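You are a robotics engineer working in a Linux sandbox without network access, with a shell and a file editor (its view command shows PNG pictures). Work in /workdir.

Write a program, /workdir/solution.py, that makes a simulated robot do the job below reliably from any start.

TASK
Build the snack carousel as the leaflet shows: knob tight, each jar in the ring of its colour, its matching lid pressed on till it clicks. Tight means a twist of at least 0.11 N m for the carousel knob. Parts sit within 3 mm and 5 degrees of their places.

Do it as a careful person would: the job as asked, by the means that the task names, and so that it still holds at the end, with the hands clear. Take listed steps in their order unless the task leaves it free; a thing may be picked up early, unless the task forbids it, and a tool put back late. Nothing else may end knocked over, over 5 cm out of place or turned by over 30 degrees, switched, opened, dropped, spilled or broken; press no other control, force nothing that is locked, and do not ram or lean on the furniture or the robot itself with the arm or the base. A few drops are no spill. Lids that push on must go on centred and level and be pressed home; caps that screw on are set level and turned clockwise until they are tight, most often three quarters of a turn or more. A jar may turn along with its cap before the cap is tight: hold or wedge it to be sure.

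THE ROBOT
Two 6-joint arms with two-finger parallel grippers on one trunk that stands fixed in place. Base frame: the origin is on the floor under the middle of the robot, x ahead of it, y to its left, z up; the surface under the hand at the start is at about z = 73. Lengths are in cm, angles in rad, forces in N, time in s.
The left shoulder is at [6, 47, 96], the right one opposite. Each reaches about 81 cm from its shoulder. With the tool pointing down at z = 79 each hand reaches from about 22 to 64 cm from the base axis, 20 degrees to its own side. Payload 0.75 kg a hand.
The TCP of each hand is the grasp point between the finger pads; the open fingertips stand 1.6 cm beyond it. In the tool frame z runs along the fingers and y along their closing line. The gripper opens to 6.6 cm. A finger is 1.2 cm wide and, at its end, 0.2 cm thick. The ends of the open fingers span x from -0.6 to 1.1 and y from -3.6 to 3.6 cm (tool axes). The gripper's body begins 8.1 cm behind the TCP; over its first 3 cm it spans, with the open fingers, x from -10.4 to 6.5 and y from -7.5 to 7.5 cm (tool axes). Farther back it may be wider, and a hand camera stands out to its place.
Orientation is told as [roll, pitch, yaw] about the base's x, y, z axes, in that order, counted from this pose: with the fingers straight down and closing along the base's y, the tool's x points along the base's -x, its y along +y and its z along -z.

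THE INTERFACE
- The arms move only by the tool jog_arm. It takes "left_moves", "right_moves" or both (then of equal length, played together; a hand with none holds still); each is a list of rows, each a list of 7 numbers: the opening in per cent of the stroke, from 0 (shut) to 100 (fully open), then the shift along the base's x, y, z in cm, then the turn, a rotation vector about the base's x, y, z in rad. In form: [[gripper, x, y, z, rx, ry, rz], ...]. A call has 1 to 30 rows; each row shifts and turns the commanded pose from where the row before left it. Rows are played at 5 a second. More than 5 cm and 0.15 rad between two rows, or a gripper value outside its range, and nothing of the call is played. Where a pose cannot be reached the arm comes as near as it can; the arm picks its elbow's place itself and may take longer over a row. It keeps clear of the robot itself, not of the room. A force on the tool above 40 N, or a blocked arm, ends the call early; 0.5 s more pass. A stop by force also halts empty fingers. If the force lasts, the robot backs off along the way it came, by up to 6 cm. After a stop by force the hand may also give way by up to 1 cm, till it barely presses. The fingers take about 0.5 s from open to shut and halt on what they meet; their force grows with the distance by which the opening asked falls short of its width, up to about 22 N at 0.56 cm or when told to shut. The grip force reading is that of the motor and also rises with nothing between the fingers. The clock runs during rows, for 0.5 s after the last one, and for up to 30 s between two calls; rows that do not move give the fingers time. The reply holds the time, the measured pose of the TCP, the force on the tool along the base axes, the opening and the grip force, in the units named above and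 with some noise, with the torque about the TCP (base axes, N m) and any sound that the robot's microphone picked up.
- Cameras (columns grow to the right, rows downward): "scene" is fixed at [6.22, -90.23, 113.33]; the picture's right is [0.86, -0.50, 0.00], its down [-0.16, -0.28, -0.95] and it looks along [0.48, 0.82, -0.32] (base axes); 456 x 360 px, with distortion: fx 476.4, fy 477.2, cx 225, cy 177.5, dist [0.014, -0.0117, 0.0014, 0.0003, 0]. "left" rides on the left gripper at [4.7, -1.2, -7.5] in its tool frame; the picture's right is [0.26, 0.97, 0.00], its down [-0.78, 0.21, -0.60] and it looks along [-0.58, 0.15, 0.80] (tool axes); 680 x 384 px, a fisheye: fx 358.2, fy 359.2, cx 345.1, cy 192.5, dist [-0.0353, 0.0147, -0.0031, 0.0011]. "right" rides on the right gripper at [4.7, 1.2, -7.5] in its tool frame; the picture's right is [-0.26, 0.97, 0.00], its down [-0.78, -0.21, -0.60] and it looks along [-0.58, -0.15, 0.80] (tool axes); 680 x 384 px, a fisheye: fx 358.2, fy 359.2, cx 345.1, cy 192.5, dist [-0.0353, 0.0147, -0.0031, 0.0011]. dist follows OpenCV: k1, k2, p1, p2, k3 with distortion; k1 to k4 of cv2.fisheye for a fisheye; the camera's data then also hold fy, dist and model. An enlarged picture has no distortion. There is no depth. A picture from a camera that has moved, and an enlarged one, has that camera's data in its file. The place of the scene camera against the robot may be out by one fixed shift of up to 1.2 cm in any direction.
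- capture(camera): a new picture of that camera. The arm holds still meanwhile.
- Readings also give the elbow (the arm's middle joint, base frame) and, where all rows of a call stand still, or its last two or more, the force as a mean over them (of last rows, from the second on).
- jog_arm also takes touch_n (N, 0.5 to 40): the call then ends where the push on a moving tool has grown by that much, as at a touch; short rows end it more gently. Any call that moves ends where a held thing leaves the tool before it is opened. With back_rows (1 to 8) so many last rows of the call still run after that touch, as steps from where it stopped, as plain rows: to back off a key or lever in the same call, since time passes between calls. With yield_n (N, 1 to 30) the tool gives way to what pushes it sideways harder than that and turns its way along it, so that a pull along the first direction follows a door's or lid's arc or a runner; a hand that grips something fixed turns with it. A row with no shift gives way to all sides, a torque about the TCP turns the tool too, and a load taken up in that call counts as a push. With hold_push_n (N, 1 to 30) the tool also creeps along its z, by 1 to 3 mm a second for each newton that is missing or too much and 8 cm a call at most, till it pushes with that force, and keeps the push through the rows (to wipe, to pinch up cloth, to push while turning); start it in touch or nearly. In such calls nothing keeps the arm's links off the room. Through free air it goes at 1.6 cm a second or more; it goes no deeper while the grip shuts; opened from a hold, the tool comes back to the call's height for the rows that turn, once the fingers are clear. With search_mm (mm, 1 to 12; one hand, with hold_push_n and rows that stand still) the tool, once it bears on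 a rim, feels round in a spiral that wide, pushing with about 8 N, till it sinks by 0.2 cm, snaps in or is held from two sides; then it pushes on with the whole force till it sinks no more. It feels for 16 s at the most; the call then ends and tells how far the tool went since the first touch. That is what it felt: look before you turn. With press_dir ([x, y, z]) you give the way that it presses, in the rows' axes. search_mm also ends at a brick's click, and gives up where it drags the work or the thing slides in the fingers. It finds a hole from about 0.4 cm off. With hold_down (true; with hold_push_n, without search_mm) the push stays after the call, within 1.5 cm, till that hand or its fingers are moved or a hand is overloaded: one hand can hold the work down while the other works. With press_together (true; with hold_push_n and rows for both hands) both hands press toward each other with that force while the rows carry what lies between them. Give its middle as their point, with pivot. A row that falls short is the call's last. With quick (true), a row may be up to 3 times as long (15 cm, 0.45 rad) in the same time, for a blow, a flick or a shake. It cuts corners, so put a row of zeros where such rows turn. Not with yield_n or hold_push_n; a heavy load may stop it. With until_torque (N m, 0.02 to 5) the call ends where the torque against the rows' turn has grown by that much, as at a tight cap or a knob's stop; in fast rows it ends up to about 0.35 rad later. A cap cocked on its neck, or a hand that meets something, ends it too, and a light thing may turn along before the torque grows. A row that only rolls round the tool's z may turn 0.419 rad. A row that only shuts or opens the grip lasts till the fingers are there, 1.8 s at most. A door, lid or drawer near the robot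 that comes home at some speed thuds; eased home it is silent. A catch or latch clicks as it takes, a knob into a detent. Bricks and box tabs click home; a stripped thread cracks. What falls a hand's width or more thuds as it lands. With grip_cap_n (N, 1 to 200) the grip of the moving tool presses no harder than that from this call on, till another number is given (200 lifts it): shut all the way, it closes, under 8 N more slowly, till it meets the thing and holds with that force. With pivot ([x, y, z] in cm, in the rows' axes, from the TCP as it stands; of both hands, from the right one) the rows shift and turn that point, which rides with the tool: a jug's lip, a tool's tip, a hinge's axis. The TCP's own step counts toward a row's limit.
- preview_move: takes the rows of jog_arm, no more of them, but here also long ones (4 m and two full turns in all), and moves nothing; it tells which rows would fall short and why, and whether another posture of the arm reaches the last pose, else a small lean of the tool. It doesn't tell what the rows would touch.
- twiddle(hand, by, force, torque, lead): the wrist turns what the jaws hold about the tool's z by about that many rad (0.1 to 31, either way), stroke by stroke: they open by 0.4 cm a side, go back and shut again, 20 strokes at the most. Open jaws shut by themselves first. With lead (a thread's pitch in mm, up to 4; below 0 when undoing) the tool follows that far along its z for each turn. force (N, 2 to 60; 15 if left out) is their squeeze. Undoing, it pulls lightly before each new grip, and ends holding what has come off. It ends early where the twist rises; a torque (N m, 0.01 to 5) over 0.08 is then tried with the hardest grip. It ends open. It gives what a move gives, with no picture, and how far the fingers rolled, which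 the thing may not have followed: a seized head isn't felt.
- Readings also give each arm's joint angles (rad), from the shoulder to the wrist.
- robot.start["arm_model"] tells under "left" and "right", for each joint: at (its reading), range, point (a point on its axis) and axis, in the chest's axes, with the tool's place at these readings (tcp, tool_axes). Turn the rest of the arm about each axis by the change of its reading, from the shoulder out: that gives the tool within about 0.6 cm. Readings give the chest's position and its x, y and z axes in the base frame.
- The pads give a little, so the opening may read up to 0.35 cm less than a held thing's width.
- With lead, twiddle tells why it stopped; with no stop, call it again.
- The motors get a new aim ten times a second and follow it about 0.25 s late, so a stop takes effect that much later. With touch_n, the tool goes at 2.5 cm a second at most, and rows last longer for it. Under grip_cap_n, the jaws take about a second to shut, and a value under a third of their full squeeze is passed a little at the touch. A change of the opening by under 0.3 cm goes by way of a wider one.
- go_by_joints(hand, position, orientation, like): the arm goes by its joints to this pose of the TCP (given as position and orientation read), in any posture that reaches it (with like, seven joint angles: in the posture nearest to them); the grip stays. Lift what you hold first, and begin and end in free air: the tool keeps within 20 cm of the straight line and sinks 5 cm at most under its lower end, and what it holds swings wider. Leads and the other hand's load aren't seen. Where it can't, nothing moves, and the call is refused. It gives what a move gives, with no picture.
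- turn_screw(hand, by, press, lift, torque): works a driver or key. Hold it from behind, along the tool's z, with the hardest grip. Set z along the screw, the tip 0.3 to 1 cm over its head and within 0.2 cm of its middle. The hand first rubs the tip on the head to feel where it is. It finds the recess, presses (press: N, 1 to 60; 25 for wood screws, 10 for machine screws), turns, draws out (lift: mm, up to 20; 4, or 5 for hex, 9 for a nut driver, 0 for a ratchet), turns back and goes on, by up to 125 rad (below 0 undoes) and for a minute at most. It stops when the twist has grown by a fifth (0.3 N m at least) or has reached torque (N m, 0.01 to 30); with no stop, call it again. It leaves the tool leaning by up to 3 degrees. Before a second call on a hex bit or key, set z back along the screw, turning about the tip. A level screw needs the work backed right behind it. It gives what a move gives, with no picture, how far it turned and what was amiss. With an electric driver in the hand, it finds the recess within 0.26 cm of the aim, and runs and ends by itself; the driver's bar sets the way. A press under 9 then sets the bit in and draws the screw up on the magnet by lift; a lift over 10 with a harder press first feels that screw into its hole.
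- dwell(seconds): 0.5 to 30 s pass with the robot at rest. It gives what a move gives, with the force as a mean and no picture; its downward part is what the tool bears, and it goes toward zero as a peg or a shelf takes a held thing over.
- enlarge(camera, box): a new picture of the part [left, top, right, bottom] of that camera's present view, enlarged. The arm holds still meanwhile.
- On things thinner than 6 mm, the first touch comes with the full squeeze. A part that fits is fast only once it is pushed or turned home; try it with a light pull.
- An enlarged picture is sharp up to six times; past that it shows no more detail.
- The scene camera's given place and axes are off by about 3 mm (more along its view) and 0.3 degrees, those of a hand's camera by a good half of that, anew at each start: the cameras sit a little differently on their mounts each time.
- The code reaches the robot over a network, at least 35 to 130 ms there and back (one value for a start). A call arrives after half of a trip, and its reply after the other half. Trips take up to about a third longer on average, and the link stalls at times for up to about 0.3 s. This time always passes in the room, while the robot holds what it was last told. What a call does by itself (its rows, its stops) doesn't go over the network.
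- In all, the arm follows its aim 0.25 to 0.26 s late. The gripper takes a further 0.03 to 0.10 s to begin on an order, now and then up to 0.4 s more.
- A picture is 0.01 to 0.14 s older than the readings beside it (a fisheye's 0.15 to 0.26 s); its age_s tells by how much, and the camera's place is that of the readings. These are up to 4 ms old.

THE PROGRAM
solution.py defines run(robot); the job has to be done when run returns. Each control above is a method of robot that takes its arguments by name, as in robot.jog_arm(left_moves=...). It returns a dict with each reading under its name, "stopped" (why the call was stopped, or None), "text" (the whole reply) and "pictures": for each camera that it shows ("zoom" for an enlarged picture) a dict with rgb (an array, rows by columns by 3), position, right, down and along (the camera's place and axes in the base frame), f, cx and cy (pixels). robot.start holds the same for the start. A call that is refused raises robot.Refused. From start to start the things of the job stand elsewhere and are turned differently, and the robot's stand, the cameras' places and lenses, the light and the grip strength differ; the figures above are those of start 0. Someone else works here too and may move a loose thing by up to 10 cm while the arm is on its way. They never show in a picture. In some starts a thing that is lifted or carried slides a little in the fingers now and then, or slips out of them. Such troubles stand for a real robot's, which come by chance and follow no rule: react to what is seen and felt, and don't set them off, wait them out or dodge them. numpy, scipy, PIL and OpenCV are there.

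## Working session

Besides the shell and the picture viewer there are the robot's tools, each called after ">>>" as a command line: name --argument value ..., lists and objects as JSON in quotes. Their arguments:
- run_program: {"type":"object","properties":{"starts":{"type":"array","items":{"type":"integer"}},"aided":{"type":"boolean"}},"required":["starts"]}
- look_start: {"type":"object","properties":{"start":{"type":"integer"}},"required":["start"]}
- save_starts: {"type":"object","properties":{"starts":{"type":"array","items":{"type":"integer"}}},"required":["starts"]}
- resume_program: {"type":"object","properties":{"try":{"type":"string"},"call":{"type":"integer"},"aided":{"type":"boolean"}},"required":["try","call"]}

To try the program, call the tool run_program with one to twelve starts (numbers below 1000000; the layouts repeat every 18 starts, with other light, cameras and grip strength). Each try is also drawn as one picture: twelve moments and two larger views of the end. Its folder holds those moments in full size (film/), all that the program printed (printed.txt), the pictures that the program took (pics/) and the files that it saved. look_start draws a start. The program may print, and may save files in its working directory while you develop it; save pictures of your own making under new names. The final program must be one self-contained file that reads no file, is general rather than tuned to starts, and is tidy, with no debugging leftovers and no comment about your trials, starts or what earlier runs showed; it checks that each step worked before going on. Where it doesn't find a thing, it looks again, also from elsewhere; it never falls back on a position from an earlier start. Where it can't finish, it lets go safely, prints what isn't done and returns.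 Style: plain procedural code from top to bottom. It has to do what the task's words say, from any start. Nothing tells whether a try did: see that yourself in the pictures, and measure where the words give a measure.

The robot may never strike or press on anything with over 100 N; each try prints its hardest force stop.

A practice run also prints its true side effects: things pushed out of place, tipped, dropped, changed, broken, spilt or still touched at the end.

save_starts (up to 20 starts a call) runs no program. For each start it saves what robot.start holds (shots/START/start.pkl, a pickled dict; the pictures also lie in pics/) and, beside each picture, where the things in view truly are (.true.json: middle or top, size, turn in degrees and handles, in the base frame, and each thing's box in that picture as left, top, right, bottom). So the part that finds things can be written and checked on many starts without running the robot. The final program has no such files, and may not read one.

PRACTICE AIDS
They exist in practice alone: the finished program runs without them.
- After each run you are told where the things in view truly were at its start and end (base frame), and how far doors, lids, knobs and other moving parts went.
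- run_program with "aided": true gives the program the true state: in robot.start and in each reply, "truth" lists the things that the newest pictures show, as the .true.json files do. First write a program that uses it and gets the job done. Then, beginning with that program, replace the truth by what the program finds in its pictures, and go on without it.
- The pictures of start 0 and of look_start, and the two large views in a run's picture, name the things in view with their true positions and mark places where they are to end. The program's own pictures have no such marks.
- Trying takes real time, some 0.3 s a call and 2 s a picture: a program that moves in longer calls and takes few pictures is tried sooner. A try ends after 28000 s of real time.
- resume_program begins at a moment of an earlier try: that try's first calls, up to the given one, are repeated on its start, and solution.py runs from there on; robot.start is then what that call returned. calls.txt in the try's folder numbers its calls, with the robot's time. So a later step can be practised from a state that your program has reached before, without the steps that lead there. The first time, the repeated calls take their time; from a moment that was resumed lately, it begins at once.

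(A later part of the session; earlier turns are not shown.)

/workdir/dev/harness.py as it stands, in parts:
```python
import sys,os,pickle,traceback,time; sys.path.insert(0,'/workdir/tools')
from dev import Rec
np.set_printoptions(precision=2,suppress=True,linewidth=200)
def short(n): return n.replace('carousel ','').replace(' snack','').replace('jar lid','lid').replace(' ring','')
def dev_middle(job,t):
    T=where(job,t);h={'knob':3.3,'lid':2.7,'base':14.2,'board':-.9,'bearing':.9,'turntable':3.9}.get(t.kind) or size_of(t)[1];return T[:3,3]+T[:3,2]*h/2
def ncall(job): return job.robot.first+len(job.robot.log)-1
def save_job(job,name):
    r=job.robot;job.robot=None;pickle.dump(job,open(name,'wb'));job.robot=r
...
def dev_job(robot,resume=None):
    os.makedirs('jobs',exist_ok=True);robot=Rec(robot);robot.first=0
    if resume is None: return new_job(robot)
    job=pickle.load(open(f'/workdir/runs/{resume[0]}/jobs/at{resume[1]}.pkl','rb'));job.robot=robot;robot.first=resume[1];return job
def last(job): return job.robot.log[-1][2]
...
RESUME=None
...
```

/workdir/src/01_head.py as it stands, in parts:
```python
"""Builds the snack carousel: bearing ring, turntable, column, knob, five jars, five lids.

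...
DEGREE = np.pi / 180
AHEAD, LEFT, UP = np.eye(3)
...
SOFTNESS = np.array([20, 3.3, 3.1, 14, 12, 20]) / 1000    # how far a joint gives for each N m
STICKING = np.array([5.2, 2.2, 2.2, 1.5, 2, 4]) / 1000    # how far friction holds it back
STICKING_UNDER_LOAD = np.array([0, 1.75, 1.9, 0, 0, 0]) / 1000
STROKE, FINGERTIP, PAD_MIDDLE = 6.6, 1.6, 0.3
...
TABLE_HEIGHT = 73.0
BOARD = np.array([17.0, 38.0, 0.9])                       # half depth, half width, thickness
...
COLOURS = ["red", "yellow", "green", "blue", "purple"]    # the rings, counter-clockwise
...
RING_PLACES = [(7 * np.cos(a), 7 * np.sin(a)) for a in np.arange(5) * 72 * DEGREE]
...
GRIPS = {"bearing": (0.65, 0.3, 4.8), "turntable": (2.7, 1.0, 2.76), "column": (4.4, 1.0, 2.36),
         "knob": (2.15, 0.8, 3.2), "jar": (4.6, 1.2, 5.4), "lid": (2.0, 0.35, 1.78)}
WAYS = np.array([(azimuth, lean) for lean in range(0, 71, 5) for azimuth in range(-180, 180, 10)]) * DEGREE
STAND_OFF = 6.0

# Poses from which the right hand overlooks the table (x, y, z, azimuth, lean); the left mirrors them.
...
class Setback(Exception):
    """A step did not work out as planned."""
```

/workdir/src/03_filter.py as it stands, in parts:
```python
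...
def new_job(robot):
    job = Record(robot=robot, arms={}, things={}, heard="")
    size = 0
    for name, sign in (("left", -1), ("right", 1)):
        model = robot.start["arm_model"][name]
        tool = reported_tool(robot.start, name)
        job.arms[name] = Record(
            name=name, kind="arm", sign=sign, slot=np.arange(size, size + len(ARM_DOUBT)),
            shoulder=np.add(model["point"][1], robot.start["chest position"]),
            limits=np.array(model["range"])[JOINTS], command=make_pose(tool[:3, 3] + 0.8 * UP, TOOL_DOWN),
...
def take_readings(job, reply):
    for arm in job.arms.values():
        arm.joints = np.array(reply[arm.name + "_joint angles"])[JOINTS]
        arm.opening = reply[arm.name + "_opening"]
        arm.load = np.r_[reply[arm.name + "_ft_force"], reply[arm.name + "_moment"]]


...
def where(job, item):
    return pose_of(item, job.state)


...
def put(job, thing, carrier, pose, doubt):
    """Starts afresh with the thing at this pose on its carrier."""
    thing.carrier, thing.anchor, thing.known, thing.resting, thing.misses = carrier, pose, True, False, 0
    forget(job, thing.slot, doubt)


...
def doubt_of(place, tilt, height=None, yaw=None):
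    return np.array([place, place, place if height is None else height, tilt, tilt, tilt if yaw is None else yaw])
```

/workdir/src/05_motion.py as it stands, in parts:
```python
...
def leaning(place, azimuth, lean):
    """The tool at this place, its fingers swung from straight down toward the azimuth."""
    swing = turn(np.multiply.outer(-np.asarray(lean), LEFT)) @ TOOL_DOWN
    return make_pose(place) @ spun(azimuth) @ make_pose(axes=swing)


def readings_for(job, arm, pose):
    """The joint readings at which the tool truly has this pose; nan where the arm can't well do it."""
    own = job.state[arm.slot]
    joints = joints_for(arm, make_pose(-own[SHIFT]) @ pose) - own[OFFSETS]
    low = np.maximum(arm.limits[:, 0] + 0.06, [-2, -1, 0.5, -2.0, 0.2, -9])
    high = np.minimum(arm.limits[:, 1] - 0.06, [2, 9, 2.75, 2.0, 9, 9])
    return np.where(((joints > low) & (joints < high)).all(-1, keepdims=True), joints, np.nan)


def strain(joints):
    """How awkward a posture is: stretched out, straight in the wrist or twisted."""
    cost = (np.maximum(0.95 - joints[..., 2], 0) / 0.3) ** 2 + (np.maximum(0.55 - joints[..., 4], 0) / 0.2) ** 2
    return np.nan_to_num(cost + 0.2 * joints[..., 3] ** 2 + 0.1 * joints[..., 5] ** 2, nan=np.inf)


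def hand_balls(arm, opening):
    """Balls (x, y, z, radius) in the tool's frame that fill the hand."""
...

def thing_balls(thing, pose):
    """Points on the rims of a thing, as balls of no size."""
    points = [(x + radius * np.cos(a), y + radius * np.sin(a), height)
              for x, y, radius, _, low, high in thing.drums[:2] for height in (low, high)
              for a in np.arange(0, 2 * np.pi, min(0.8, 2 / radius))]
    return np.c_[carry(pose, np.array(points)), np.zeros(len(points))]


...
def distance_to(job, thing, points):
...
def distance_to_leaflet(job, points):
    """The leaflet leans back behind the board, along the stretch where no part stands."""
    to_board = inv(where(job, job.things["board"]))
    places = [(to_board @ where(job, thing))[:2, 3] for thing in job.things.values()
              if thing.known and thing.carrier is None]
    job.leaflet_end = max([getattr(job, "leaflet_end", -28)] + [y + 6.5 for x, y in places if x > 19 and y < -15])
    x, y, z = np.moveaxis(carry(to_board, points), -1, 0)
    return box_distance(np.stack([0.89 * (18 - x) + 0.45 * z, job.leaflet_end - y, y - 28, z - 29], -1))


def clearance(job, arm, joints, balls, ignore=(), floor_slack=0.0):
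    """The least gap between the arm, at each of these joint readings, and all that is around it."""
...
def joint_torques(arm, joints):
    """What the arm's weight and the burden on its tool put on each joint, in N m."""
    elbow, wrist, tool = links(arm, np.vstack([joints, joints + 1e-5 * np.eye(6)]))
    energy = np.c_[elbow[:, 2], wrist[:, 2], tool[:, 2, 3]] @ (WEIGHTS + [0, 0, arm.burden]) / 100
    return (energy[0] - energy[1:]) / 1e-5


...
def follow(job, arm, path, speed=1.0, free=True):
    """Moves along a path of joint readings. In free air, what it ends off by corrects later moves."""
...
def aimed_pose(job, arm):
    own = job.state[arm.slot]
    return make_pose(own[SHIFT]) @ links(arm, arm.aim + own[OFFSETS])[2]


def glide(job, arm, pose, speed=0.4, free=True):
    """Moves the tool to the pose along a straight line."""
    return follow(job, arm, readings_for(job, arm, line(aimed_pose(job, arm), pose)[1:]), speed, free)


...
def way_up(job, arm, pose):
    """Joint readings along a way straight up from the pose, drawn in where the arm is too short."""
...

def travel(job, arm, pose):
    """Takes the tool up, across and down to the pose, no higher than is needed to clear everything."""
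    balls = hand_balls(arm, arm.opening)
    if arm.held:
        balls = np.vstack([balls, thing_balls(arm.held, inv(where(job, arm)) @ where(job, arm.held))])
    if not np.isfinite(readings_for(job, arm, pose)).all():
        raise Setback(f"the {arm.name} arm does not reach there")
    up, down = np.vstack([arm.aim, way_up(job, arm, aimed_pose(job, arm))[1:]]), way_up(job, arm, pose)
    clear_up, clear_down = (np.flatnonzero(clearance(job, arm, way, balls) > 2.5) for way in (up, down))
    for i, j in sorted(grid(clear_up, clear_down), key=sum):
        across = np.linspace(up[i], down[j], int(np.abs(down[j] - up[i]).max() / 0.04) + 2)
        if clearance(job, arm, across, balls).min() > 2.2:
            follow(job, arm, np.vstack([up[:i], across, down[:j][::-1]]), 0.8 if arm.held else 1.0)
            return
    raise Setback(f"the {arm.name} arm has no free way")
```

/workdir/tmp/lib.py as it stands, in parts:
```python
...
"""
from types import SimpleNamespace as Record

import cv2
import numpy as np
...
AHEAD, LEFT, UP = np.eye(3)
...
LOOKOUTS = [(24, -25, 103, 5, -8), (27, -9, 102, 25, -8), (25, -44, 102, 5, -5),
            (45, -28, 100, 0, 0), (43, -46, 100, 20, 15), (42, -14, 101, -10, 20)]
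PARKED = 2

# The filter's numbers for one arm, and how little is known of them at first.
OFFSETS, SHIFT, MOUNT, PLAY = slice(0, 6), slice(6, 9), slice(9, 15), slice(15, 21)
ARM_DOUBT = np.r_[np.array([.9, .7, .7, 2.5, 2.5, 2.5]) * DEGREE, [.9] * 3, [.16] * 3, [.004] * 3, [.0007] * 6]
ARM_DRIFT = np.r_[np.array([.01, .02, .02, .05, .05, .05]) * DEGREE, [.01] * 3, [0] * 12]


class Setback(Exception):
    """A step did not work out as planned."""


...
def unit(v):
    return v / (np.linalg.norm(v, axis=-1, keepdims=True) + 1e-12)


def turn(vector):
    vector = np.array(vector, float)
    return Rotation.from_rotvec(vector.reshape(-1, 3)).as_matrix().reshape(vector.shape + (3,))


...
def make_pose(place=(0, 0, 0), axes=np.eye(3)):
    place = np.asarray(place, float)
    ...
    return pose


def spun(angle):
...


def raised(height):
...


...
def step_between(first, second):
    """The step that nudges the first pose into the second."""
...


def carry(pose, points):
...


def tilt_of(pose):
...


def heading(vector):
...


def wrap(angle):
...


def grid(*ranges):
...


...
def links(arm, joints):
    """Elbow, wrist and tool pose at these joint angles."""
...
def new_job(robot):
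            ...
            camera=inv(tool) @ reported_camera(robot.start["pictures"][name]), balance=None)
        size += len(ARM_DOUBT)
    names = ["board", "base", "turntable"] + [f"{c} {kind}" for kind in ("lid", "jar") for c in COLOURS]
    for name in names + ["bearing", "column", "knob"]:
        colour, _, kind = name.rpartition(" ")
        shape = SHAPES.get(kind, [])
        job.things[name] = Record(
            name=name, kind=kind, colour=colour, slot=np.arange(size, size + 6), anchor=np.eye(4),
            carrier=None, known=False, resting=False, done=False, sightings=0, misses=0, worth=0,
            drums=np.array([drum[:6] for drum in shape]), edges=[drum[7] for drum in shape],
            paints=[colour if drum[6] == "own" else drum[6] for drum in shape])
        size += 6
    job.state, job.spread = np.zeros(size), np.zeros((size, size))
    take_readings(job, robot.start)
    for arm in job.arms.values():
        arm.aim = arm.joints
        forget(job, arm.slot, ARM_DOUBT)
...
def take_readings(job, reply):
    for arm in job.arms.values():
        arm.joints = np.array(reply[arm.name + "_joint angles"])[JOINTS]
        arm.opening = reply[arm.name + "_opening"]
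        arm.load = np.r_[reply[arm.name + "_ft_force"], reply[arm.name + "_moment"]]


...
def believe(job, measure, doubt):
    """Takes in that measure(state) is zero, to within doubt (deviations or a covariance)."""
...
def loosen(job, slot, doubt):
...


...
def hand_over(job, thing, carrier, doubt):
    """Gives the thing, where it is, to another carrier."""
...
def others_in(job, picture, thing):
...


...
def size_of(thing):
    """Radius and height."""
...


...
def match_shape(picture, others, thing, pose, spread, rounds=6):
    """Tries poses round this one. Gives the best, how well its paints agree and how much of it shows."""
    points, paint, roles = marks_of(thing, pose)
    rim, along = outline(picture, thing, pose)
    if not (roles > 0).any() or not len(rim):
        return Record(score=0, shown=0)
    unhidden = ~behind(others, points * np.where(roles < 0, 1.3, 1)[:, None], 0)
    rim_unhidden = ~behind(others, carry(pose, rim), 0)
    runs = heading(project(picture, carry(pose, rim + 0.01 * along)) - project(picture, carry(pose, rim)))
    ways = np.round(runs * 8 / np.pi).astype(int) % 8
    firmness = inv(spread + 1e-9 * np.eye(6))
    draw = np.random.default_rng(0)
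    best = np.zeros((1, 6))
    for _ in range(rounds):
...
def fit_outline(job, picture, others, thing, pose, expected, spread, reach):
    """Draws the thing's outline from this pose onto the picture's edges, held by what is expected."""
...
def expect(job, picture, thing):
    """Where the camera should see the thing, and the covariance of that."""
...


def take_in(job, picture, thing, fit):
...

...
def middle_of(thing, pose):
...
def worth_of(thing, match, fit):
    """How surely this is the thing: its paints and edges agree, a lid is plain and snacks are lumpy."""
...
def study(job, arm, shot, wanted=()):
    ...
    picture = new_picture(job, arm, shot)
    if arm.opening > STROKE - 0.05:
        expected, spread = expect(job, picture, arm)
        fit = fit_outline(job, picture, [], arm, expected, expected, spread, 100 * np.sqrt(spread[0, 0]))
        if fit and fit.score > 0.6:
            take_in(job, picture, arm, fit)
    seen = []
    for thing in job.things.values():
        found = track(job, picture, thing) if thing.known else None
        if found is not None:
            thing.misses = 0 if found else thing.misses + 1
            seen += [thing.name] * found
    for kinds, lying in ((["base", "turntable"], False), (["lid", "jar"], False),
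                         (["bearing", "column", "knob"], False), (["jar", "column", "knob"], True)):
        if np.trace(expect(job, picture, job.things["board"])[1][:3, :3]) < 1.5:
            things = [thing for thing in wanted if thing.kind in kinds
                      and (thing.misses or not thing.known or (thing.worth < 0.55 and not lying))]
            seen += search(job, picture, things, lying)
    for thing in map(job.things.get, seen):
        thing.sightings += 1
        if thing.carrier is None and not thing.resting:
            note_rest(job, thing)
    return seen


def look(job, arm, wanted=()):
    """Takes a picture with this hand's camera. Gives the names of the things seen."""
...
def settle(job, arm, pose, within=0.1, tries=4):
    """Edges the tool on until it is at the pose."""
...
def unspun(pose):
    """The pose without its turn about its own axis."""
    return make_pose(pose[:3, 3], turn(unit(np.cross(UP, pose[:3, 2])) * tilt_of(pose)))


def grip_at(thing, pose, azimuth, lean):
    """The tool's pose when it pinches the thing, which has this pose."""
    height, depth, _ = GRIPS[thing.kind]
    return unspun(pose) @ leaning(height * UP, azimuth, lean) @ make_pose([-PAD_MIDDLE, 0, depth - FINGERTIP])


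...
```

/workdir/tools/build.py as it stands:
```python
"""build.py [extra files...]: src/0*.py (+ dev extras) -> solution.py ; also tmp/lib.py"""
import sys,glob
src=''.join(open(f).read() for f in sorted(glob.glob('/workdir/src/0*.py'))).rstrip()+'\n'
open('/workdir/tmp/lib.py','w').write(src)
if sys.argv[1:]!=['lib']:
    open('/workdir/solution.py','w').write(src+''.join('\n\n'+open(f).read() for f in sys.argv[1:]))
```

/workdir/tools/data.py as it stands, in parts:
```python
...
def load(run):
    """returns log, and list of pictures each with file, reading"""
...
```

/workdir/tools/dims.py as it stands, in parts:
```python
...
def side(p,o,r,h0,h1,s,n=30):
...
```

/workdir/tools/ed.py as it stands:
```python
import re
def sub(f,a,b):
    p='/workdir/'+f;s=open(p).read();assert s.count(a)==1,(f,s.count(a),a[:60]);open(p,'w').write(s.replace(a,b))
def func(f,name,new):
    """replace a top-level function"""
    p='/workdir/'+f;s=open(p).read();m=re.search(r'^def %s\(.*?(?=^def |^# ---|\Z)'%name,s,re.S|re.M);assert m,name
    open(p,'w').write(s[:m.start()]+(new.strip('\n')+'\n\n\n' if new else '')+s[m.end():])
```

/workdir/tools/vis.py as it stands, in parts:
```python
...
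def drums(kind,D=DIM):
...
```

```bash
cd /workdir && cat > src/06_planning.py <<'E'
# ---------------------------------------------------------------- planning
# The parts are round, so a hand may take one from any side and set it down from any other.
# Only the lean of the fingers against the part's axis stays as it is.

def unspun(pose):
    """The pose without its turn about its own axis."""
    return make_pose(pose[:3, 3], turn(unit(np.cross(UP, pose[:3, 2])) * tilt_of(pose)))


def azimuth_of(tool):
    return wrap(heading(tool[..., :3, 1]) - np.pi / 2)


def grip_at(thing, pose, azimuth, lean):
    """The tool's pose when it pinches the thing, which has this pose."""
    height, depth, _ = GRIPS[thing.kind]
    return unspun(pose) @ leaning(height * UP, azimuth, lean) @ make_pose([-PAD_MIDDLE, 0, depth - FINGERTIP])


def backed_off(tool, share=1.0):
    return tool @ raised(-share * STAND_OFF * np.clip(-tool[..., 2, 2], 0.6, 1))


def crowding(gaps):
    return np.where(gaps > 0.1, 2 * np.clip(1.3 - gaps, 0, 2) ** 2, np.inf)


def grip_costs(job, arm, thing, pose, rise, slack):
    """How ill each lean (rows) and azimuth (columns) serves to hold the thing here, to lift it and to leave it."""
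    tools = grip_at(thing, pose, *np.meshgrid(AZIMUTHS, LEANS))
    poses = [tools, backed_off(tools, 0.5), backed_off(tools), raised(rise / 2) @ tools, raised(rise) @ tools]
    joints = readings_for(job, arm, np.array(poses))
    joints[:, ~np.isfinite(joints).all((0, 3))] = np.nan
    opening = min(GRIPS[thing.kind][2] + slack, STROKE)
    balls, ignore = hand_balls(arm, opening), [thing.name]
    gaps = np.minimum(clearance(job, arm, joints, balls[4:], ignore),
                      clearance(job, arm, joints, balls[:4], ignore, 2) + 0.3).min(0)
    tips = grid([-0.1, 0.75], [-opening / 2 - 0.4, opening / 2 + 0.4], [FINGERTIP], [0])
    gaps[clearance(job, arm, joints[0], tips, job.things) < 0] = 0
    return strain(joints).max(0) + crowding(gaps)


def seat_of(job, thing):
    """What is to carry the thing, and the pose that it is to have in the room."""
    if thing.kind == "jar":
        carrier, spot = job.things["turntable"], RING_PLACES[COLOURS.index(thing.colour)]
    else:
        carrier, spot = job.things[thing.colour + " jar" if thing.colour else "base"], (0, 0)
    return carrier, where(job, carrier) @ make_pose([*spot, SEATS[thing.kind][0]])


def seat_costs(job, arm, thing):
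    return grip_costs(job, arm, thing, seat_of(job, thing)[1], SEATS[thing.kind][1] + HOVER, 0.8)


def turn_record(job, thing, angle):
    """Notes that the thing has turned about the upright."""
    thing.anchor = thing.anchor @ spun(angle)


def off_front(job, arm, thing):
    """The angle round the spindle from the side that faces the arm to the thing's seat."""
    middle = where(job, job.things["base"])[:3, 3]
    return wrap(heading(seat_of(job, thing)[1][:3, 3] - middle) - heading(arm.shoulder - middle))


def plan_for(job, arm, thing, waiting=()):
    """The cheapest way to bring the thing to its seat: how to take it, and how to turn the turntable first."""
    taking = grip_costs(job, arm, thing, where(job, thing), 3, 1.4) + 1.2 * LEANS[:, None] ** 2
    options = [(3.5 + taking, None)]
    angles = wrap(np.arange(-2, 3) * 0.63 - off_front(job, arm, thing)) if thing.colour else []
    for angle in [0, *angles]:
        turn_record(job, job.things["turntable"], angle)
        setting = seat_costs(job, arm, thing)
        bother = 0.7 * (angle != 0) + 0.1 * abs(angle) + sum(0.12 * (abs(off_front(job, arm, other)) > 1)
                                                             for other in waiting)
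        turn_record(job, job.things["turntable"], -angle)
        if thing.kind == "knob":
            bother += 0.25 * np.maximum(12 - (setting < 2).sum(1, keepdims=True), 0)
        options.append((taking + setting.min(1, keepdims=True) + bother + 9 * (LEANS[:, None] > 0.72), angle))
    costs, angle = min(options, key=lambda option: option[0].min())
    lean, azimuth = np.unravel_index(costs.argmin(), costs.shape)
    return Record(arm=arm, cost=costs.min(), way=(AZIMUTHS[azimuth], LEANS[lean]), angle=angle,
                  in_two_goes=angle is None)


def best_plan(job, thing, waiting=()):
    """The plan for the arm on the thing's side of the job, or for the other where that one does badly."""
    first, second = list(job.arms.values())[::-1 if thing.colour else 1]
    plan = plan_for(job, first, thing, waiting)
    if plan.cost > 3.5:
        other = plan_for(job, second, thing, waiting)
        return other if other.cost + 1 < plan.cost else plan
    return plan


def free_spot(job, arm, thing):
    """A pose on the board, with room all round and within easy reach, and an azimuth to set the thing there."""
    places = carry(where(job, job.things["board"]), grid(np.arange(-12, 13, 2.0), np.arange(-32, 33, 2.0), [0]))
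    room = np.min([distance_to(job, other, places + UP) for other in job.things.values()
                   if other.known and other.kind != "board" and other is not thing], 0) - size_of(thing)[0]
    reach = norm((places - arm.shoulder)[:, :2], axis=1)
    for number in np.argsort(0.15 * np.abs(reach - 52) - np.minimum(room, 6))[:60:3]:
        pose = make_pose(places[number])
        costs = grip_costs(job, arm, thing, pose, 3, 1.0)[lean_number(job, arm)]
        if room[number] > 1.5 and costs.min() < 4:
            return pose, AZIMUTHS[costs.argmin()]
    raise Setback(f"there is no room to set down the {thing.name}")


def lean_number(job, arm):
    """Which of the leans the hand has against the thing that it holds."""
    return np.abs(np.pi - tilt_of(inv(where(job, arm.held)) @ where(job, arm)) - LEANS).argmin()


def viewpoint(job, arm, thing, distance, used=()):
    """A pose of the tool from which its camera sees the thing well, from a side not used before."""
    place = middle_of(thing, where(job, thing))
    azimuths, leans = grid(AZIMUTHS, np.arange(-5, 36, 10) * DEGREE).T
    eye = arm.camera[:3, 3]
    tools = leaning(place, azimuths, leans) @ make_pose(-eye - distance * unit(2.5 * UP - eye))
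    joints = readings_for(job, arm, tools)
    costs = strain(joints) + 0.3 * norm(joints - arm.aim, axis=1) + np.abs(leans - 0.25)
    costs[clearance(job, arm, joints, load_balls(job, arm)) < 2.6] = np.inf
    sight = np.linspace(place, carry(tools, eye[None])[:, 0], 14, axis=1)[:, 2:]
    for other in job.things.values():
        if other.known and other is not thing and size_of(other)[0] < 5:
            costs += distance_to(job, other, sight).min(1) < 1
    for pose in used:
        costs += 3 * np.exp(-wrap(azimuths - azimuth_of(pose)) ** 2 / 0.5)
    if not np.isfinite(costs.min()):
        raise Setback(f"the {arm.name} hand has no view of the {thing.name}")
    return tools[costs.argmin()]


def plan_sweep(job, arm, angle):
    """Poses in which the shut fingers, set between two rings, draw the turntable round by up to this angle."""
    turntable = where(job, job.things["turntable"])
    front = heading(arm.shoulder - turntable[:3, 3])
    gaps = wrap(heading(turntable[:3, 0]) + np.arange(36, 360, 72) * DEGREE - front)
    gap, share, lean = grid(gaps, [1, 0.75, 0.5, 0.35, 0.2], np.array([15, 25, 35]) * DEGREE).T
    along = gap + np.linspace(0, angle, 12)[:, None] * share
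    tools = (make_pose(turntable[:3, 3]) @ spun(front + along) @ leaning([9.3, 0, 0.42], np.pi - 0.2 * along, lean)
             @ make_pose([-0.76, 0, -FINGERTIP]))
    joints = readings_for(job, arm, np.concatenate([raised(2) @ tools[:1], tools]))
    balls = hand_balls(arm, 0)
    riding = [thing.name for thing in job.things.values() if thing.carrier]
    room = np.minimum(clearance(job, arm, joints[:2], balls, ["turntable"]).min(0),
                      clearance(job, arm, joints, balls, riding).min(0))
    costs = strain(joints).max(0) + crowding(room) + 3 * (1 - share)
    if not np.isfinite(costs.min()):
        raise Setback("the fingers do not reach the turntable")
    return tools[:, costs.argmin()], angle * share[costs.argmin()]


E
python3 - <<'E'
import sys; sys.path.insert(0,'/workdir/tools')
from ed import *
sub('src/01_head.py','''WAYS = np.array([(azimuth, lean) for lean in range(0, 71, 5) for azimuth in range(-180, 180, 10)]) * DEGREE
STAND_OFF = 6.0
''','''AZIMUTHS, LEANS = np.arange(-180, 180, 10) * DEGREE, np.arange(0, 71, 5) * DEGREE
STAND_OFF, HOVER = 6.0, 1.6

# How high each part sits on its carrier, and how far above that it first meets it.
SEATS = {"bearing": (1.9, 12.3), "turntable": (2.8, 11.4), "column": (6.7, 7.5), "knob": (12.85, 1.35),
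         "jar": (0.42, 0.9), "lid": (6.05, 0.95)}
SPINDLE_SHOULDER, THREAD_START, PITCH = 12.65, 13.6, 0.125
TIGHT = 0.17                                              # N m over what turning the loose knob takes
''')
f='src/05_motion.py'
sub(f,'[-2, -1, 0.5, -2.0, 0.2, -9]','[-2, -1, 0.45, -2.0, 0.16, -9]')
func(f,'thing_balls','''
def load_balls(job, arm):
    """The hand's balls, with balls of no size on the rims of what it holds."""
    balls = hand_balls(arm, arm.grip * STROKE / 100 if arm.grip else arm.opening)
    if not arm.held:
        return balls
    points = [(radius * np.cos(a), radius * np.sin(a), height)
              for _, _, radius, _, low, high in arm.held.drums[:2] for height in (low, high)
              for a in np.arange(0, 2 * np.pi, min(0.8, 2 / radius))]
    points = carry(inv(where(job, arm)) @ where(job, arm.held), np.array(points + [(0, 0, 0)]))
    return np.vstack([balls, np.c_[points, np.zeros(len(points))]])
''')
sub(f,'getattr(job, "leaflet_end", -28)','job.leaflet_end')
sub('src/03_filter.py','heard="")','heard="", leaflet_end=-28)')
func(f,'play','''
def command_for(arm, aim):
    """The pose to ask for: it leads every joint by what load and friction take from it."""
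    torques = joint_torques(arm, aim)
    lead = arm.sense * (STICKING + STICKING_UNDER_LOAD * np.abs(torques)) - SOFTNESS * torques
    return links(arm, aim + lead)[2]


def play(job, arm, aims):
    """Plays one row for each aim, and notes what was heard and whether the hand lost what it held."""
    for first in range(0, len(aims), 30):
        rows = []
        for aim in aims[first:first + 30]:
            arm.sense = np.clip(arm.sense + (aim - arm.aim) / 0.0006, -1, 1)
            command = command_for(arm, aim)
            rows.append([float(arm.grip)] + step_between(arm.command, command).round(7).tolist())
            arm.aim, arm.command = aim, command
        reply = job.robot.jog_arm(**{arm.name + "_moves": rows})
        take_readings(job, reply)
        job.heard += str(reply.get("heard", ""))
        cut_short = reply["stopped"] or next((key for key in reply if "out of reach" in key), None)
        if cut_short:
            arm.aim, arm.sense, arm.burden = arm.joints, np.zeros(6), 0.0
            arm.command = command_for(arm, arm.aim)
        if arm.held and arm.opening < GRIPS[arm.held.kind][2] - 1.1:
            thing, arm.held = arm.held, None
            put(job, thing, None, make_pose([*where(job, thing)[:2, 3], TABLE_HEIGHT + BOARD[2]]), doubt_of(5, 0))
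            thing.misses = 1
            raise Setback(f"the {thing.name} slipped out of the fingers")
        if cut_short:
            raise Setback(cut_short)
    return reply
''')
func(f,'travel','''
def travel(job, arm, pose):
    """Takes the tool up, across and down to the pose, over all that stands or may have been put in the way."""
    start, balls = aimed_pose(job, arm), load_balls(job, arm)
    if not np.isfinite(readings_for(job, arm, pose)).all():
        raise Setback(f"the {arm.name} arm does not reach there")
    if norm(step_between(start, pose) * [1, 1, 0.3, 8, 8, 8]) < 1.5:
        return glide(job, arm, pose)
    up, down = np.vstack([arm.aim, way_up(job, arm, start)[1:]]), way_up(job, arm, pose)
    clear_up, clear_down = (np.flatnonzero(clearance(job, arm, way, balls, (), -6) > 2.5) for way in (up, down))
    for i, j in sorted(grid(clear_up, clear_down), key=sum):
        across = np.linspace(up[i], down[j], int(np.abs(down[j] - up[i]).max() / 0.04) + 2)
        if clearance(job, arm, across, balls, (), -6).min() > 2.2:
            return follow(job, arm, np.vstack([up[:i], across, down[:j][::-1]]), 0.8 if arm.held else 1.0)
    raise Setback(f"the {arm.name} arm has no free way")
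''')
E
```

```text
(no output)
```

```bash
cd /workdir && cat > src/07_skills.py <<'E'
# ----------------------------------------------------------- looking round

def lookout(arm, number):
    x, y, z, azimuth, lean = LOOKOUTS[number]
    return leaning([x, y * arm.sign, z], azimuth * DEGREE * arm.sign, lean * DEGREE)


def park(job, arm):
    if norm((where(job, arm) - lookout(arm, PARKED))[:3, 3]) > 6:
        travel(job, arm, lookout(arm, PARKED))


def make_way_for(job, arm):
    for other in job.arms.values():
        if other is not arm:
            park(job, other)


def look_out(job, arm, number):
    make_way_for(job, arm)
    travel(job, arm, lookout(arm, number))
    if arm.grip < 100:
        set_grip(job, arm, STROKE)
    return look(job, arm, job.things.values())


def survey(job):
    """Looks over the table with both hands."""
    left, right = job.arms.values()
    for arm, numbers in ((right, [0, 1, 5, 3, 4, 2]), (left, [2, 0, 3, 1])):
        for number in numbers:
            look_out(job, arm, number)


def view(job, arm, thing, distance=20, used=()):
    make_way_for(job, arm)
    travel(job, arm, viewpoint(job, arm, thing, distance, used))
    if arm.grip < 100:
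        set_grip(job, arm, STROKE)
    return look(job, arm, [thing])


def find(job, thing):
    """Looks for a lost thing: first round where it was, then all over the table."""
    arms = list(job.arms.values())[::-1 if thing.colour else 1]
    used = []
    while thing.known and is_lost(thing) and len(used) < 3:
        view(job, arms[0], thing, 28, used)
        used.append(where(job, arms[0]))
    for arm in arms:
        for number in reversed(range(len(LOOKOUTS))):
            if is_lost(thing):
                look_out(job, arm, number)
    if is_lost(thing):
        raise Setback(f"the {thing.name} is nowhere to be seen")


def note_touch(job):
    """Whatever touches the carousel may shift the base, and rock or turn what rides on it."""
    play = {"base": doubt_of(0.08, 0, 0), "turntable": doubt_of(0.03, 0.02, 0.03, 0.05),
            "column": doubt_of(0.02, 0.005, 0.03), "jar": doubt_of(0.03, 0.003, 0.01)}
    for thing in job.things.values():
        if thing.kind in play and (thing.done or thing.kind == "base"):
            loosen(job, thing.slot, play[thing.kind])


def see(job, arm, thing, *doubts):
    """Looks at the thing, allowing for one doubt after another, till it is seen."""
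    for doubt in doubts:
        loosen(job, thing.slot, doubt)
        seen = look(job, arm, [thing])
        if thing.name in seen:
            return seen
    raise Setback(f"the {thing.name} is not where it should be")


# -------------------------------------------------- taking and setting down

def set_grip(job, arm, width):
    arm.grip = min(100 * width / STROKE, 100)
    for _ in range(3):
        before = arm.opening
        play(job, arm, [arm.aim] * 2)
        if abs(arm.opening - min(width, STROKE)) < 0.15 or abs(arm.opening - before) < 0.05 or arm.squeeze > 12:
            return


def back_off(job, arm):
    glide(job, arm, backed_off(aimed_pose(job, arm)), 0.5)


def take(job, arm, thing, way):
    """Looks closely at the thing, pinches it and lifts it."""
    width, planned = GRIPS[thing.kind][2], where(job, thing)
    make_way_for(job, arm)
    arm.grip = min(100 * (width + 1.4) / STROKE, 100)
    travel(job, arm, backed_off(grip_at(thing, planned, *way)))
    see(job, arm, thing, doubt_of(0.4, 0, 0) if thing.resting else doubt_of(0.4, 0.06, 0.2))
    costs = grip_costs(job, arm, thing, where(job, thing), 3, 1.4)
    if norm((where(job, thing) - planned)[:3, 2:] * [6, 1]) > 1.5 or costs[LEANS == way[1], AZIMUTHS == way[0]] > 9:
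        raise Setback(f"the {thing.name} stands otherwise than planned")
    glide(job, arm, backed_off(grip_at(thing, where(job, thing), *way), 0.45))
    see(job, arm, thing, doubt_of(0.05, 0, 0))
    if norm((where(job, thing) - planned)[:3, 3]) > 1.8:
        raise Setback(f"the {thing.name} has been moved")
    glide(job, arm, grip_at(thing, where(job, thing), *way), 0.25)
    settle(job, arm, grip_at(thing, where(job, thing), *way), 0.13)
    set_grip(job, arm, 0)
    if not -0.5 < arm.opening - width < 0.3:
        set_grip(job, arm, width + 1.4)
        raise Setback(f"the fingers missed the {thing.name}")
    hand_over(job, thing, arm, doubt_of(0.1, 0.02))
    arm.held = thing
    glide(job, arm, raised(2.5) @ aimed_pose(job, arm))


def holding_at(job, arm, pose, azimuth):
    """The tool's pose, from this azimuth, that gives the held thing this place and axis."""
    tool = inv(where(job, arm.held)) @ where(job, arm)
    return unspun(pose) @ spun(azimuth - azimuth_of(tool)) @ tool


def see_in_hand(job, arm):
    return see(job, arm, arm.held, doubt_of(0.06, 0.025), doubt_of(0.4, 0.12), doubt_of(0.8, 0.4))


def let_go(job, arm, carrier):
    thing, arm.held = arm.held, None
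    hand_over(job, thing, carrier, doubt_of(0.15, 0.03, 0.3))
    set_grip(job, arm, GRIPS[thing.kind][2] + 0.8)


def held_back(job, arm):
    """How far the tool has stayed above where it was sent."""
    return (where(job, arm) - aimed_pose(job, arm))[2, 3]


def set_aside(job, arm):
    """Stands the held thing on a free spot of the board."""
    pose, azimuth = free_spot(job, arm, arm.held)
    travel(job, arm, holding_at(job, arm, pose @ raised(3), azimuth))
    loosen(job, arm.held.slot, doubt_of(0.2, 0.05))
    look(job, arm)
    for height in (0.8, 0.4, 0, -0.4):
        glide(job, arm, holding_at(job, arm, pose @ raised(height), azimuth), 0.2, False)
        if held_back(job, arm) > 0.25:
            break
    let_go(job, arm, None)
    back_off(job, arm)


# ---------------------------------------------------------- fitting the parts

def over_seat(job, arm, height, azimuth):
    return holding_at(job, arm, seat_of(job, arm.held)[1] @ raised(height), azimuth)


def misfit(job, thing):
    """How far the thing is beside its seat, how far above it, and how much it is tilted against it."""
    pose = inv(seat_of(job, thing)[1]) @ where(job, thing)
    return norm(pose[:2, 3]), pose[2, 3], tilt_of(pose)


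def bring_over(job, arm, azimuth):
    """Holds the thing just over where it meets its carrier, after a look at both."""
    entry = SEATS[arm.held.kind][1]
    travel(job, arm, over_seat(job, arm, entry + HOVER, azimuth))
    seen = see_in_hand(job, arm)
    glide(job, arm, over_seat(job, arm, entry + 0.8, azimuth))
    seen += see_in_hand(job, arm)
    if arm.held.kind != "turntable" and not any(name == "base" or job.things[name].done for name in seen):
        raise Setback("the carousel is not where it was")
    settle(job, arm, over_seat(job, arm, entry + 0.4, azimuth), 0.08)


def ease_down(job, arm, azimuth, bottom):
    """Lowers the held thing in short steps. Where it catches, it tries again a little to the side."""
    height = SEATS[arm.held.kind][1] + 0.4
    for number in range(9):
        shift = spun(2.4 * number) @ make_pose(0.1 * np.sqrt(number) * AHEAD) @ spun(-2.4 * number)
        if number:
            height += held_back(job, arm) + 0.25
            glide(job, arm, shift @ over_seat(job, arm, height, azimuth), 0.3, False)
        while height > bottom and held_back(job, arm) < 0.4:
            height = max(height - 0.4, bottom)
            glide(job, arm, shift @ over_seat(job, arm, height, azimuth), 0.2, False)
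        if held_back(job, arm) < 0.4:
            break
    note_touch(job)
    see_in_hand(job, arm)
    aside, above, tilt = misfit(job, arm.held)
    if aside > 0.35 or above > bottom + 0.5 or tilt > 0.1:
        raise Setback(f"the {arm.held.name} caught on its way down")


def slide_down(job, arm, azimuth):
    """Threads the held part onto the spindle and guides it down till it rests."""
    top = SPINDLE_SHOULDER - 1 - SEATS[arm.held.kind][0]
    ease_down(job, arm, azimuth, top)
    for height in np.linspace(top, 0.1, int(top / 2) + 2)[1:]:
        glide(job, arm, over_seat(job, arm, height, azimuth), 0.3, False)
        if held_back(job, arm) > 0.6:
            break


def drop_into_ring(job, arm, azimuth):
    ease_down(job, arm, azimuth, 0.0)


def press_on(job, arm, azimuth):
    """Sets the held lid on its jar and presses harder and harder till it clicks."""
    lid, job.heard = arm.held, ""
    ease_down(job, arm, azimuth, 0.15)
    for force in range(6, 37, 3):
        if not clicked(job):
            arm.burden = -force
            play(job, arm, [arm.aim] * 2)
    while arm.burden < 0:
        arm.burden = min(arm.burden + 12, 0)
        play(job, arm, [arm.aim])
    if not clicked(job):
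        raise Setback(f"the {lid.name} did not click")


def clicked(job):
    return "snap" in job.heard or "click" in job.heard


def stroke_azimuths(costs):
    """The longest clockwise run of azimuths from which the hand holds the knob with ease."""
    easy = np.flatnonzero(costs < max(costs.min() + 1.2, 2))
    return AZIMUTHS[max(np.split(easy, np.flatnonzero(np.diff(easy) > 1) + 1), key=len)][::-1]


def start_thread(job, arm, azimuths):
    """Sets the held knob level on the spindle and gives it a first stroke, pressing lightly."""
    height = THREAD_START - SEATS["knob"][0]
    ease_down(job, arm, azimuths[0], height)
    follow(job, arm, readings_for(job, arm, over_seat(job, arm, height - 0.2, azimuths)), 0.8, False)


def tighten(job, arm, knob):
    """Turns the knob clockwise, stroke by stroke, till it twists back at the hand."""
    costs = grip_costs(job, arm, knob, where(job, knob), 0.5, 1.4)[:9]
    lean = np.argmax([len(stroke_azimuths(row)) for row in costs])
    azimuths = stroke_azimuths(costs[lean])
    if len(azimuths) < 3:
        raise Setback("the hand has no room to turn the knob")

    def tool_at(azimuth, sink=0.0):
        return grip_at(knob, make_pose(where(job, knob)[:3, 3] - sink * UP), azimuth, LEANS[lean])

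    make_way_for(job, arm)
    arm.grip = 70
    travel(job, arm, backed_off(tool_at(azimuths[0])))
    twists = [0.12]
    for _ in range(int(9 * 2 * np.pi / np.ptp(azimuths))):
        note_touch(job)
        see(job, arm, knob, doubt_of(0.01, 0, 0.04), doubt_of(0.2, 0.05))
        settle(job, arm, tool_at(azimuths[0]), 0.15)
        set_grip(job, arm, 0)
        if abs(arm.opening - GRIPS["knob"][2]) > 0.4:
            raise Setback("the fingers missed the knob")
        firm, stops = 0, np.arange(azimuths[0], azimuths[-1], -0.35 if misfit(job, knob)[1] < 0.25 else -1.2)
        for first, last in zip(stops, [*stops[1:], azimuths[-1]]):
            follow(job, arm, readings_for(job, arm, tool_at(np.linspace(first, last, 8), 0.08)), 1.2, False)
            firm = firm + 1 if arm.load[5] > np.median(twists) + TIGHT else 0
            twists += [arm.load[5]] * (not firm)
            if firm == 2:
                break
        set_grip(job, arm, 4.6)
        if firm == 2:
            return back_off(job, arm)
        knob.anchor = raised(-PITCH * np.ptp(azimuths) / (2 * np.pi)) @ knob.anchor
        follow(job, arm, readings_for(job, arm, tool_at(azimuths[::-1])), 1.3)
    raise Setback("the knob does not get tight")


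def check_seated(job, arm, thing):
    """Makes sure, by sight, that the thing sits on its seat."""
    carrier, seat = seat_of(job, thing)
    on_carrier = inv(where(job, carrier)) @ seat @ spun(heading((inv(seat) @ where(job, thing))[:3, 0]))
    put(job, thing, carrier, on_carrier, doubt_of(0.12, 0.03, 0.25, 0.08))
    note_touch(job)
    seen, used = look(job, arm, [thing]), []
    while thing.name not in seen or np.any(np.abs(misfit(job, thing)) > [0.3, 0.3, 5 * DEGREE]):
        if len(used) == 2:
            hand_over(job, thing, None, doubt_of(0.4, 0.12))
            raise Setback(f"the {thing.name} does not sit in its place")
        used.append(where(job, arm))
        seen = view(job, arm, thing, 18, used)
    believe(job, lambda state: state[..., thing.slot[:5]], doubt_of(0.05, 0.02, 0.04)[:5])
    thing.done = True


def turn_turntable(job, arm, angle):
    """Draws the turntable round with the tips of the shut fingers."""
    turntable = job.things["turntable"]
    goal = heading(where(job, turntable)[:3, 0]) + angle
    make_way_for(job, arm)
    for _ in range(6):
        angle = wrap(goal - heading(where(job, turntable)[:3, 0]))
        if abs(angle) < 0.12:
            return
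        tools, swept = plan_sweep(job, arm, angle)
        arm.grip = 2
        travel(job, arm, raised(1.5) @ tools[0])
        if not any(job.things[name].done for name in look(job, arm)):
            raise Setback("the carousel is not where it was")
        for height in np.arange(0, -1.3, -0.3):
            glide(job, arm, raised(height) @ tools[0], 0.3, False)
            if held_back(job, arm) > 0.28:
                break
        follow(job, arm, readings_for(job, arm, raised(height) @ tools), 0.7, False)
        turn_record(job, turntable, swept)
        note_touch(job)
        loosen(job, turntable.slot, doubt_of(0, 0.02, 0, 0.1))
        view_carousel(job, arm)
    raise Setback("the turntable does not turn")


def view_carousel(job, arm):
    """Takes a fresh look at the base and what is on it, wherever that has got to."""
    base, turntable = job.things["base"], job.things["turntable"]
    top, used = turntable if turntable.done else base, []
    while top.name not in view(job, arm, top, 26, used):
        if len(used) == 3:
            raise Setback("the carousel is not to be seen")
        used.append(where(job, arm))
        loosen(job, base.slot, doubt_of(1.5 * (len(used) - 0.8), 0, 0))
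        loosen(job, turntable.slot, doubt_of(0, 0, 0, 0.4 * turntable.done))


# ----------------------------------------------------------------- the job

def fit_held(job, arm):
    """Brings the held part to its seat and lets go of it there."""
    thing = arm.held
    costs = seat_costs(job, arm, thing)[lean_number(job, arm)]
    if not np.isfinite(costs.min()):
        raise Setback(f"the {thing.name} lies badly in the fingers")
    azimuths = stroke_azimuths(costs) if thing.kind == "knob" else AZIMUTHS[[costs.argmin()]]
    bring_over(job, arm, azimuths[0])
    if thing.kind == "knob":
        start_thread(job, arm, azimuths)
    else:
        {"jar": drop_into_ring, "lid": press_on}.get(thing.kind, slide_down)(job, arm, azimuths[0])
    let_go(job, arm, seat_of(job, thing)[0])
    back_off(job, arm)


def fetch(job, waiting):
    """Takes up whichever of the waiting parts is the handiest. Gives the arm that holds it."""
    for thing in waiting:
        find(job, thing)
    plan, thing = min(((best_plan(job, thing, waiting), thing) for thing in waiting),
                      key=lambda pair: pair[0].cost + pair[1].setbacks * 0.3)
    job.at_work = thing
    if not np.isfinite(plan.cost):
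        raise Setback(f"no hand can take the {thing.name}")
    if plan.angle:
        turn_turntable(job, plan.arm, plan.angle)
    take(job, plan.arm, thing, plan.way)
    if plan.in_two_goes:
        set_aside(job, plan.arm)
        raise Setback(f"the {thing.name} has to be taken anew")
    return plan.arm


def fit_one(job, waiting):
    knob = job.things["knob"]
    arm = next((arm for arm in job.arms.values() if arm.held), None)
    if waiting != [knob] or knob.carrier is not job.things["base"]:
        arm = arm or fetch(job, waiting)
        fit_held(job, arm)
    if job.at_work is knob:
        arm = arm or job.arms["left"]
        tighten(job, arm, knob)
    check_seated(job, arm, job.at_work)


def fit_all(job, names):
    """Fits these parts, in any order, and tries again after a setback."""
    things = [job.things[name] for name in names]
    while waiting := [thing for thing in things if not thing.done and thing.setbacks < TRIES]:
        job.at_work = job.at_work if job.at_work in waiting else waiting[0]
        try:
            fit_one(job, waiting)
        except Setback as setback:
            print(f"Setback: {setback}.")
            job.at_work.setbacks += 1


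def run(robot):
    job = new_job(robot)
    build(job)


def build(job):
    survey(job)
    for names in STEPS:
        fit_all(job, names)
    for arm in job.arms.values():
        park(job, arm)
E
python3 - <<'E'
import sys; sys.path.insert(0,'/workdir/tools')
from ed import *
sub('src/01_head.py','PARKED = 2\n','''PARKED = 2

STEPS = [["bearing"], ["turntable"], ["column"], ["knob"],
         [f"{colour} jar" for colour in COLOURS], [f"{colour} lid" for colour in COLOURS]]
TRIES = 7
''')
sub('src/01_head.py','from types import SimpleNamespace as Record\n\n','')
sub('src/01_head.py','class Setback(Exception):','''class Record:
    """A plain bundle of named values."""

    def __init__(self, **values):
        self.__dict__.update(values)


class Setback(Exception):''')
sub('src/01_head.py','''(42, -14, 101, -10, 20)]''','''(42, -14, 101, -10, 20),
            (33, 2, 100, -50, 0), (28, -42, 98, 65, -5), (50, -48, 97, 55, 10)]''')
sub('src/03_filter.py','leaflet_end=-28)','leaflet_end=-28, at_work=None)')
sub('src/03_filter.py','sightings=0, misses=0, worth=0,','sightings=0, misses=0, worth=0, setbacks=0,')
sub('src/03_filter.py','''        arm.opening = reply[arm.name + "_opening"]
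''','''        arm.opening, arm.squeeze = reply[arm.name + "_opening"], reply[arm.name + "_gripper_force"]
''')
sub('src/06_planning.py','''        if thing.kind == "knob":
            bother += 0.25 * np.maximum(12 - (setting < 2).sum(1, keepdims=True), 0)
''','''        if thing.kind == "knob":
            bother += 0.25 * np.maximum(7 - (setting < 2).sum(1, keepdims=True), 0)
''')
f='src/04b_finding.py'
func(f,'track','''
def track(job, picture, thing, wanted):
    """Finds a known thing near where it should be. Tells whether it did; None if it is not well in view."""
    expected, spread = expect(job, picture, thing)
    is_board, doubt = thing.kind == "board", np.sqrt(np.trace(spread[:3, :3]))
    if doubt > 2 and not (is_board or wanted and thing.carrier):
        return None
    if size_of(thing)[0] < 5 and expected[2, 3] < 0.2 * norm(expected[:3, 3]):
        return None
    others = others_in(job, picture, thing)
    match = match_shape(picture, others, thing, expected, 2 * spread + np.diag(doubt_of(0.1, 0.003) ** 2),
                        9 if doubt > 0.7 else 6)
    by_edges = match.shown < 0.25
    if by_edges and (doubt > 0.7 or size_of(thing)[0] < 5):
        return None
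    fit = fit_outline(job, picture, others, thing, match.pose, expected, spread, 12 if doubt > 2 else 4)
    if not fit or fit.score < (0.45 if by_edges else 0.3) or fit.surprise > 30 or match.score < 0.2 and not by_edges:
        return False if match.shown > 0.7 and match.whole > 0.7 or wanted and not by_edges else None
    take_in(job, picture, thing, fit)
    if match.whole > 0.75:
        thing.worth = max(thing.worth, worth_of(thing, match, fit))
    return True


def is_lost(thing):
    return not thing.known or thing.misses > 0
''')
sub(f,'''        found = track(job, picture, thing) if thing.known else None
        if found is not None:
            thing.misses = 0 if found else thing.misses + 1
            seen += [thing.name] * found
''','''        found = track(job, picture, thing, [thing] == wanted) if thing.known else None
        if found is not None:
            thing.misses = 0 if found or thing.carrier or thing.kind == "board" else thing.misses + 1
            seen += [thing.name] * found
''')
sub(f,'''            things = [thing for thing in wanted if thing.kind in kinds
                      and (thing.misses or not thing.known or (thing.worth < 0.55 and not lying))]''','''            things = [thing for thing in job.things.values() if thing.kind in kinds and not thing.carrier
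                      and (is_lost(thing) or len(wanted) > 1 and thing.worth < 0.55 and not lying)]''')
sub('src/04_vision.py','''    if not (roles > 0).any() or not len(rim):
        return Record(score=0, shown=0)''','''    if not (roles > 0).any() or not len(rim):
        return Record(pose=pose, score=0, shown=0, whole=0)''')
E
python3 - <<'E'
s=open('/workdir/dev/harness.py').read()
s+='''
def traced(name,things=()):
    f=globals()[name]
    def g(job,*a,**k):
        arm=next((x for x in a if getattr(x,'kind','')=='arm'),None)
        print(f'> {name} @{ncall(job)}',*[x.name if hasattr(x,'name') else np.round(np.array(x)/DEGREE) if isinstance(x,(tuple,float)) else '' for x in a])
        if name in('fit_one','tighten','fit_held'): save_job(job,f'jobs/go{ncall(job)}.pkl')
        r=f(job,*a,**k)
        if name in('bring_over','ease_down','check_seated','slide_down','press_on'):
            t=job.at_work;tr={short(x['name']):x for x in last(job).get('truth',[])}
            print(f'< {name} misfit',np.array(misfit(job,t))*[1,1,57.3],'lag %.2f'%held_back(job,arm),job.heard,*(['err',dev_middle(job,t)-dev_middle(job,job.things['base'])-tr[t.name]['centre']+tr['base']['centre'],'tilt',tr[t.name]['tilt']] if t.name in tr and 'base' in tr else []))
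        return r
    globals()[name]=g
for _n in 'fit_one take fit_held bring_over ease_down slide_down press_on tighten check_seated turn_turntable set_aside view_carousel'.split(): traced(_n)
def main(job):
    if RESUME is None: return build(job)
    for names in STEPS: fit_all(job,names)
    for arm in job.arms.values(): park(job,arm)
'''
s=s.replace("jobs/at{resume[1]}.pkl","jobs/go{resume[1]}.pkl")
open('/workdir/dev/harness.py','w').write(s)
E
python3 tools/build.py dev/harness.py && python3 -c "
import ast;ast.parse(open('/workdir/solution.py').read())"; python3 -m pyflakes tmp/lib.py 2>&1 | head
```

```text
python3.13: No module named pyflakes
```

```bash
cd /workdir && cat >> tools/dev.py <<'E'
class Record:
    def __init__(self, **values): self.__dict__.update(values)
E
sed -i 's/^from dev import Rec$/from dev import Rec,Record/' dev/harness.py && python3 tools/build.py dev/harness.py
```

```text
(no output)
```

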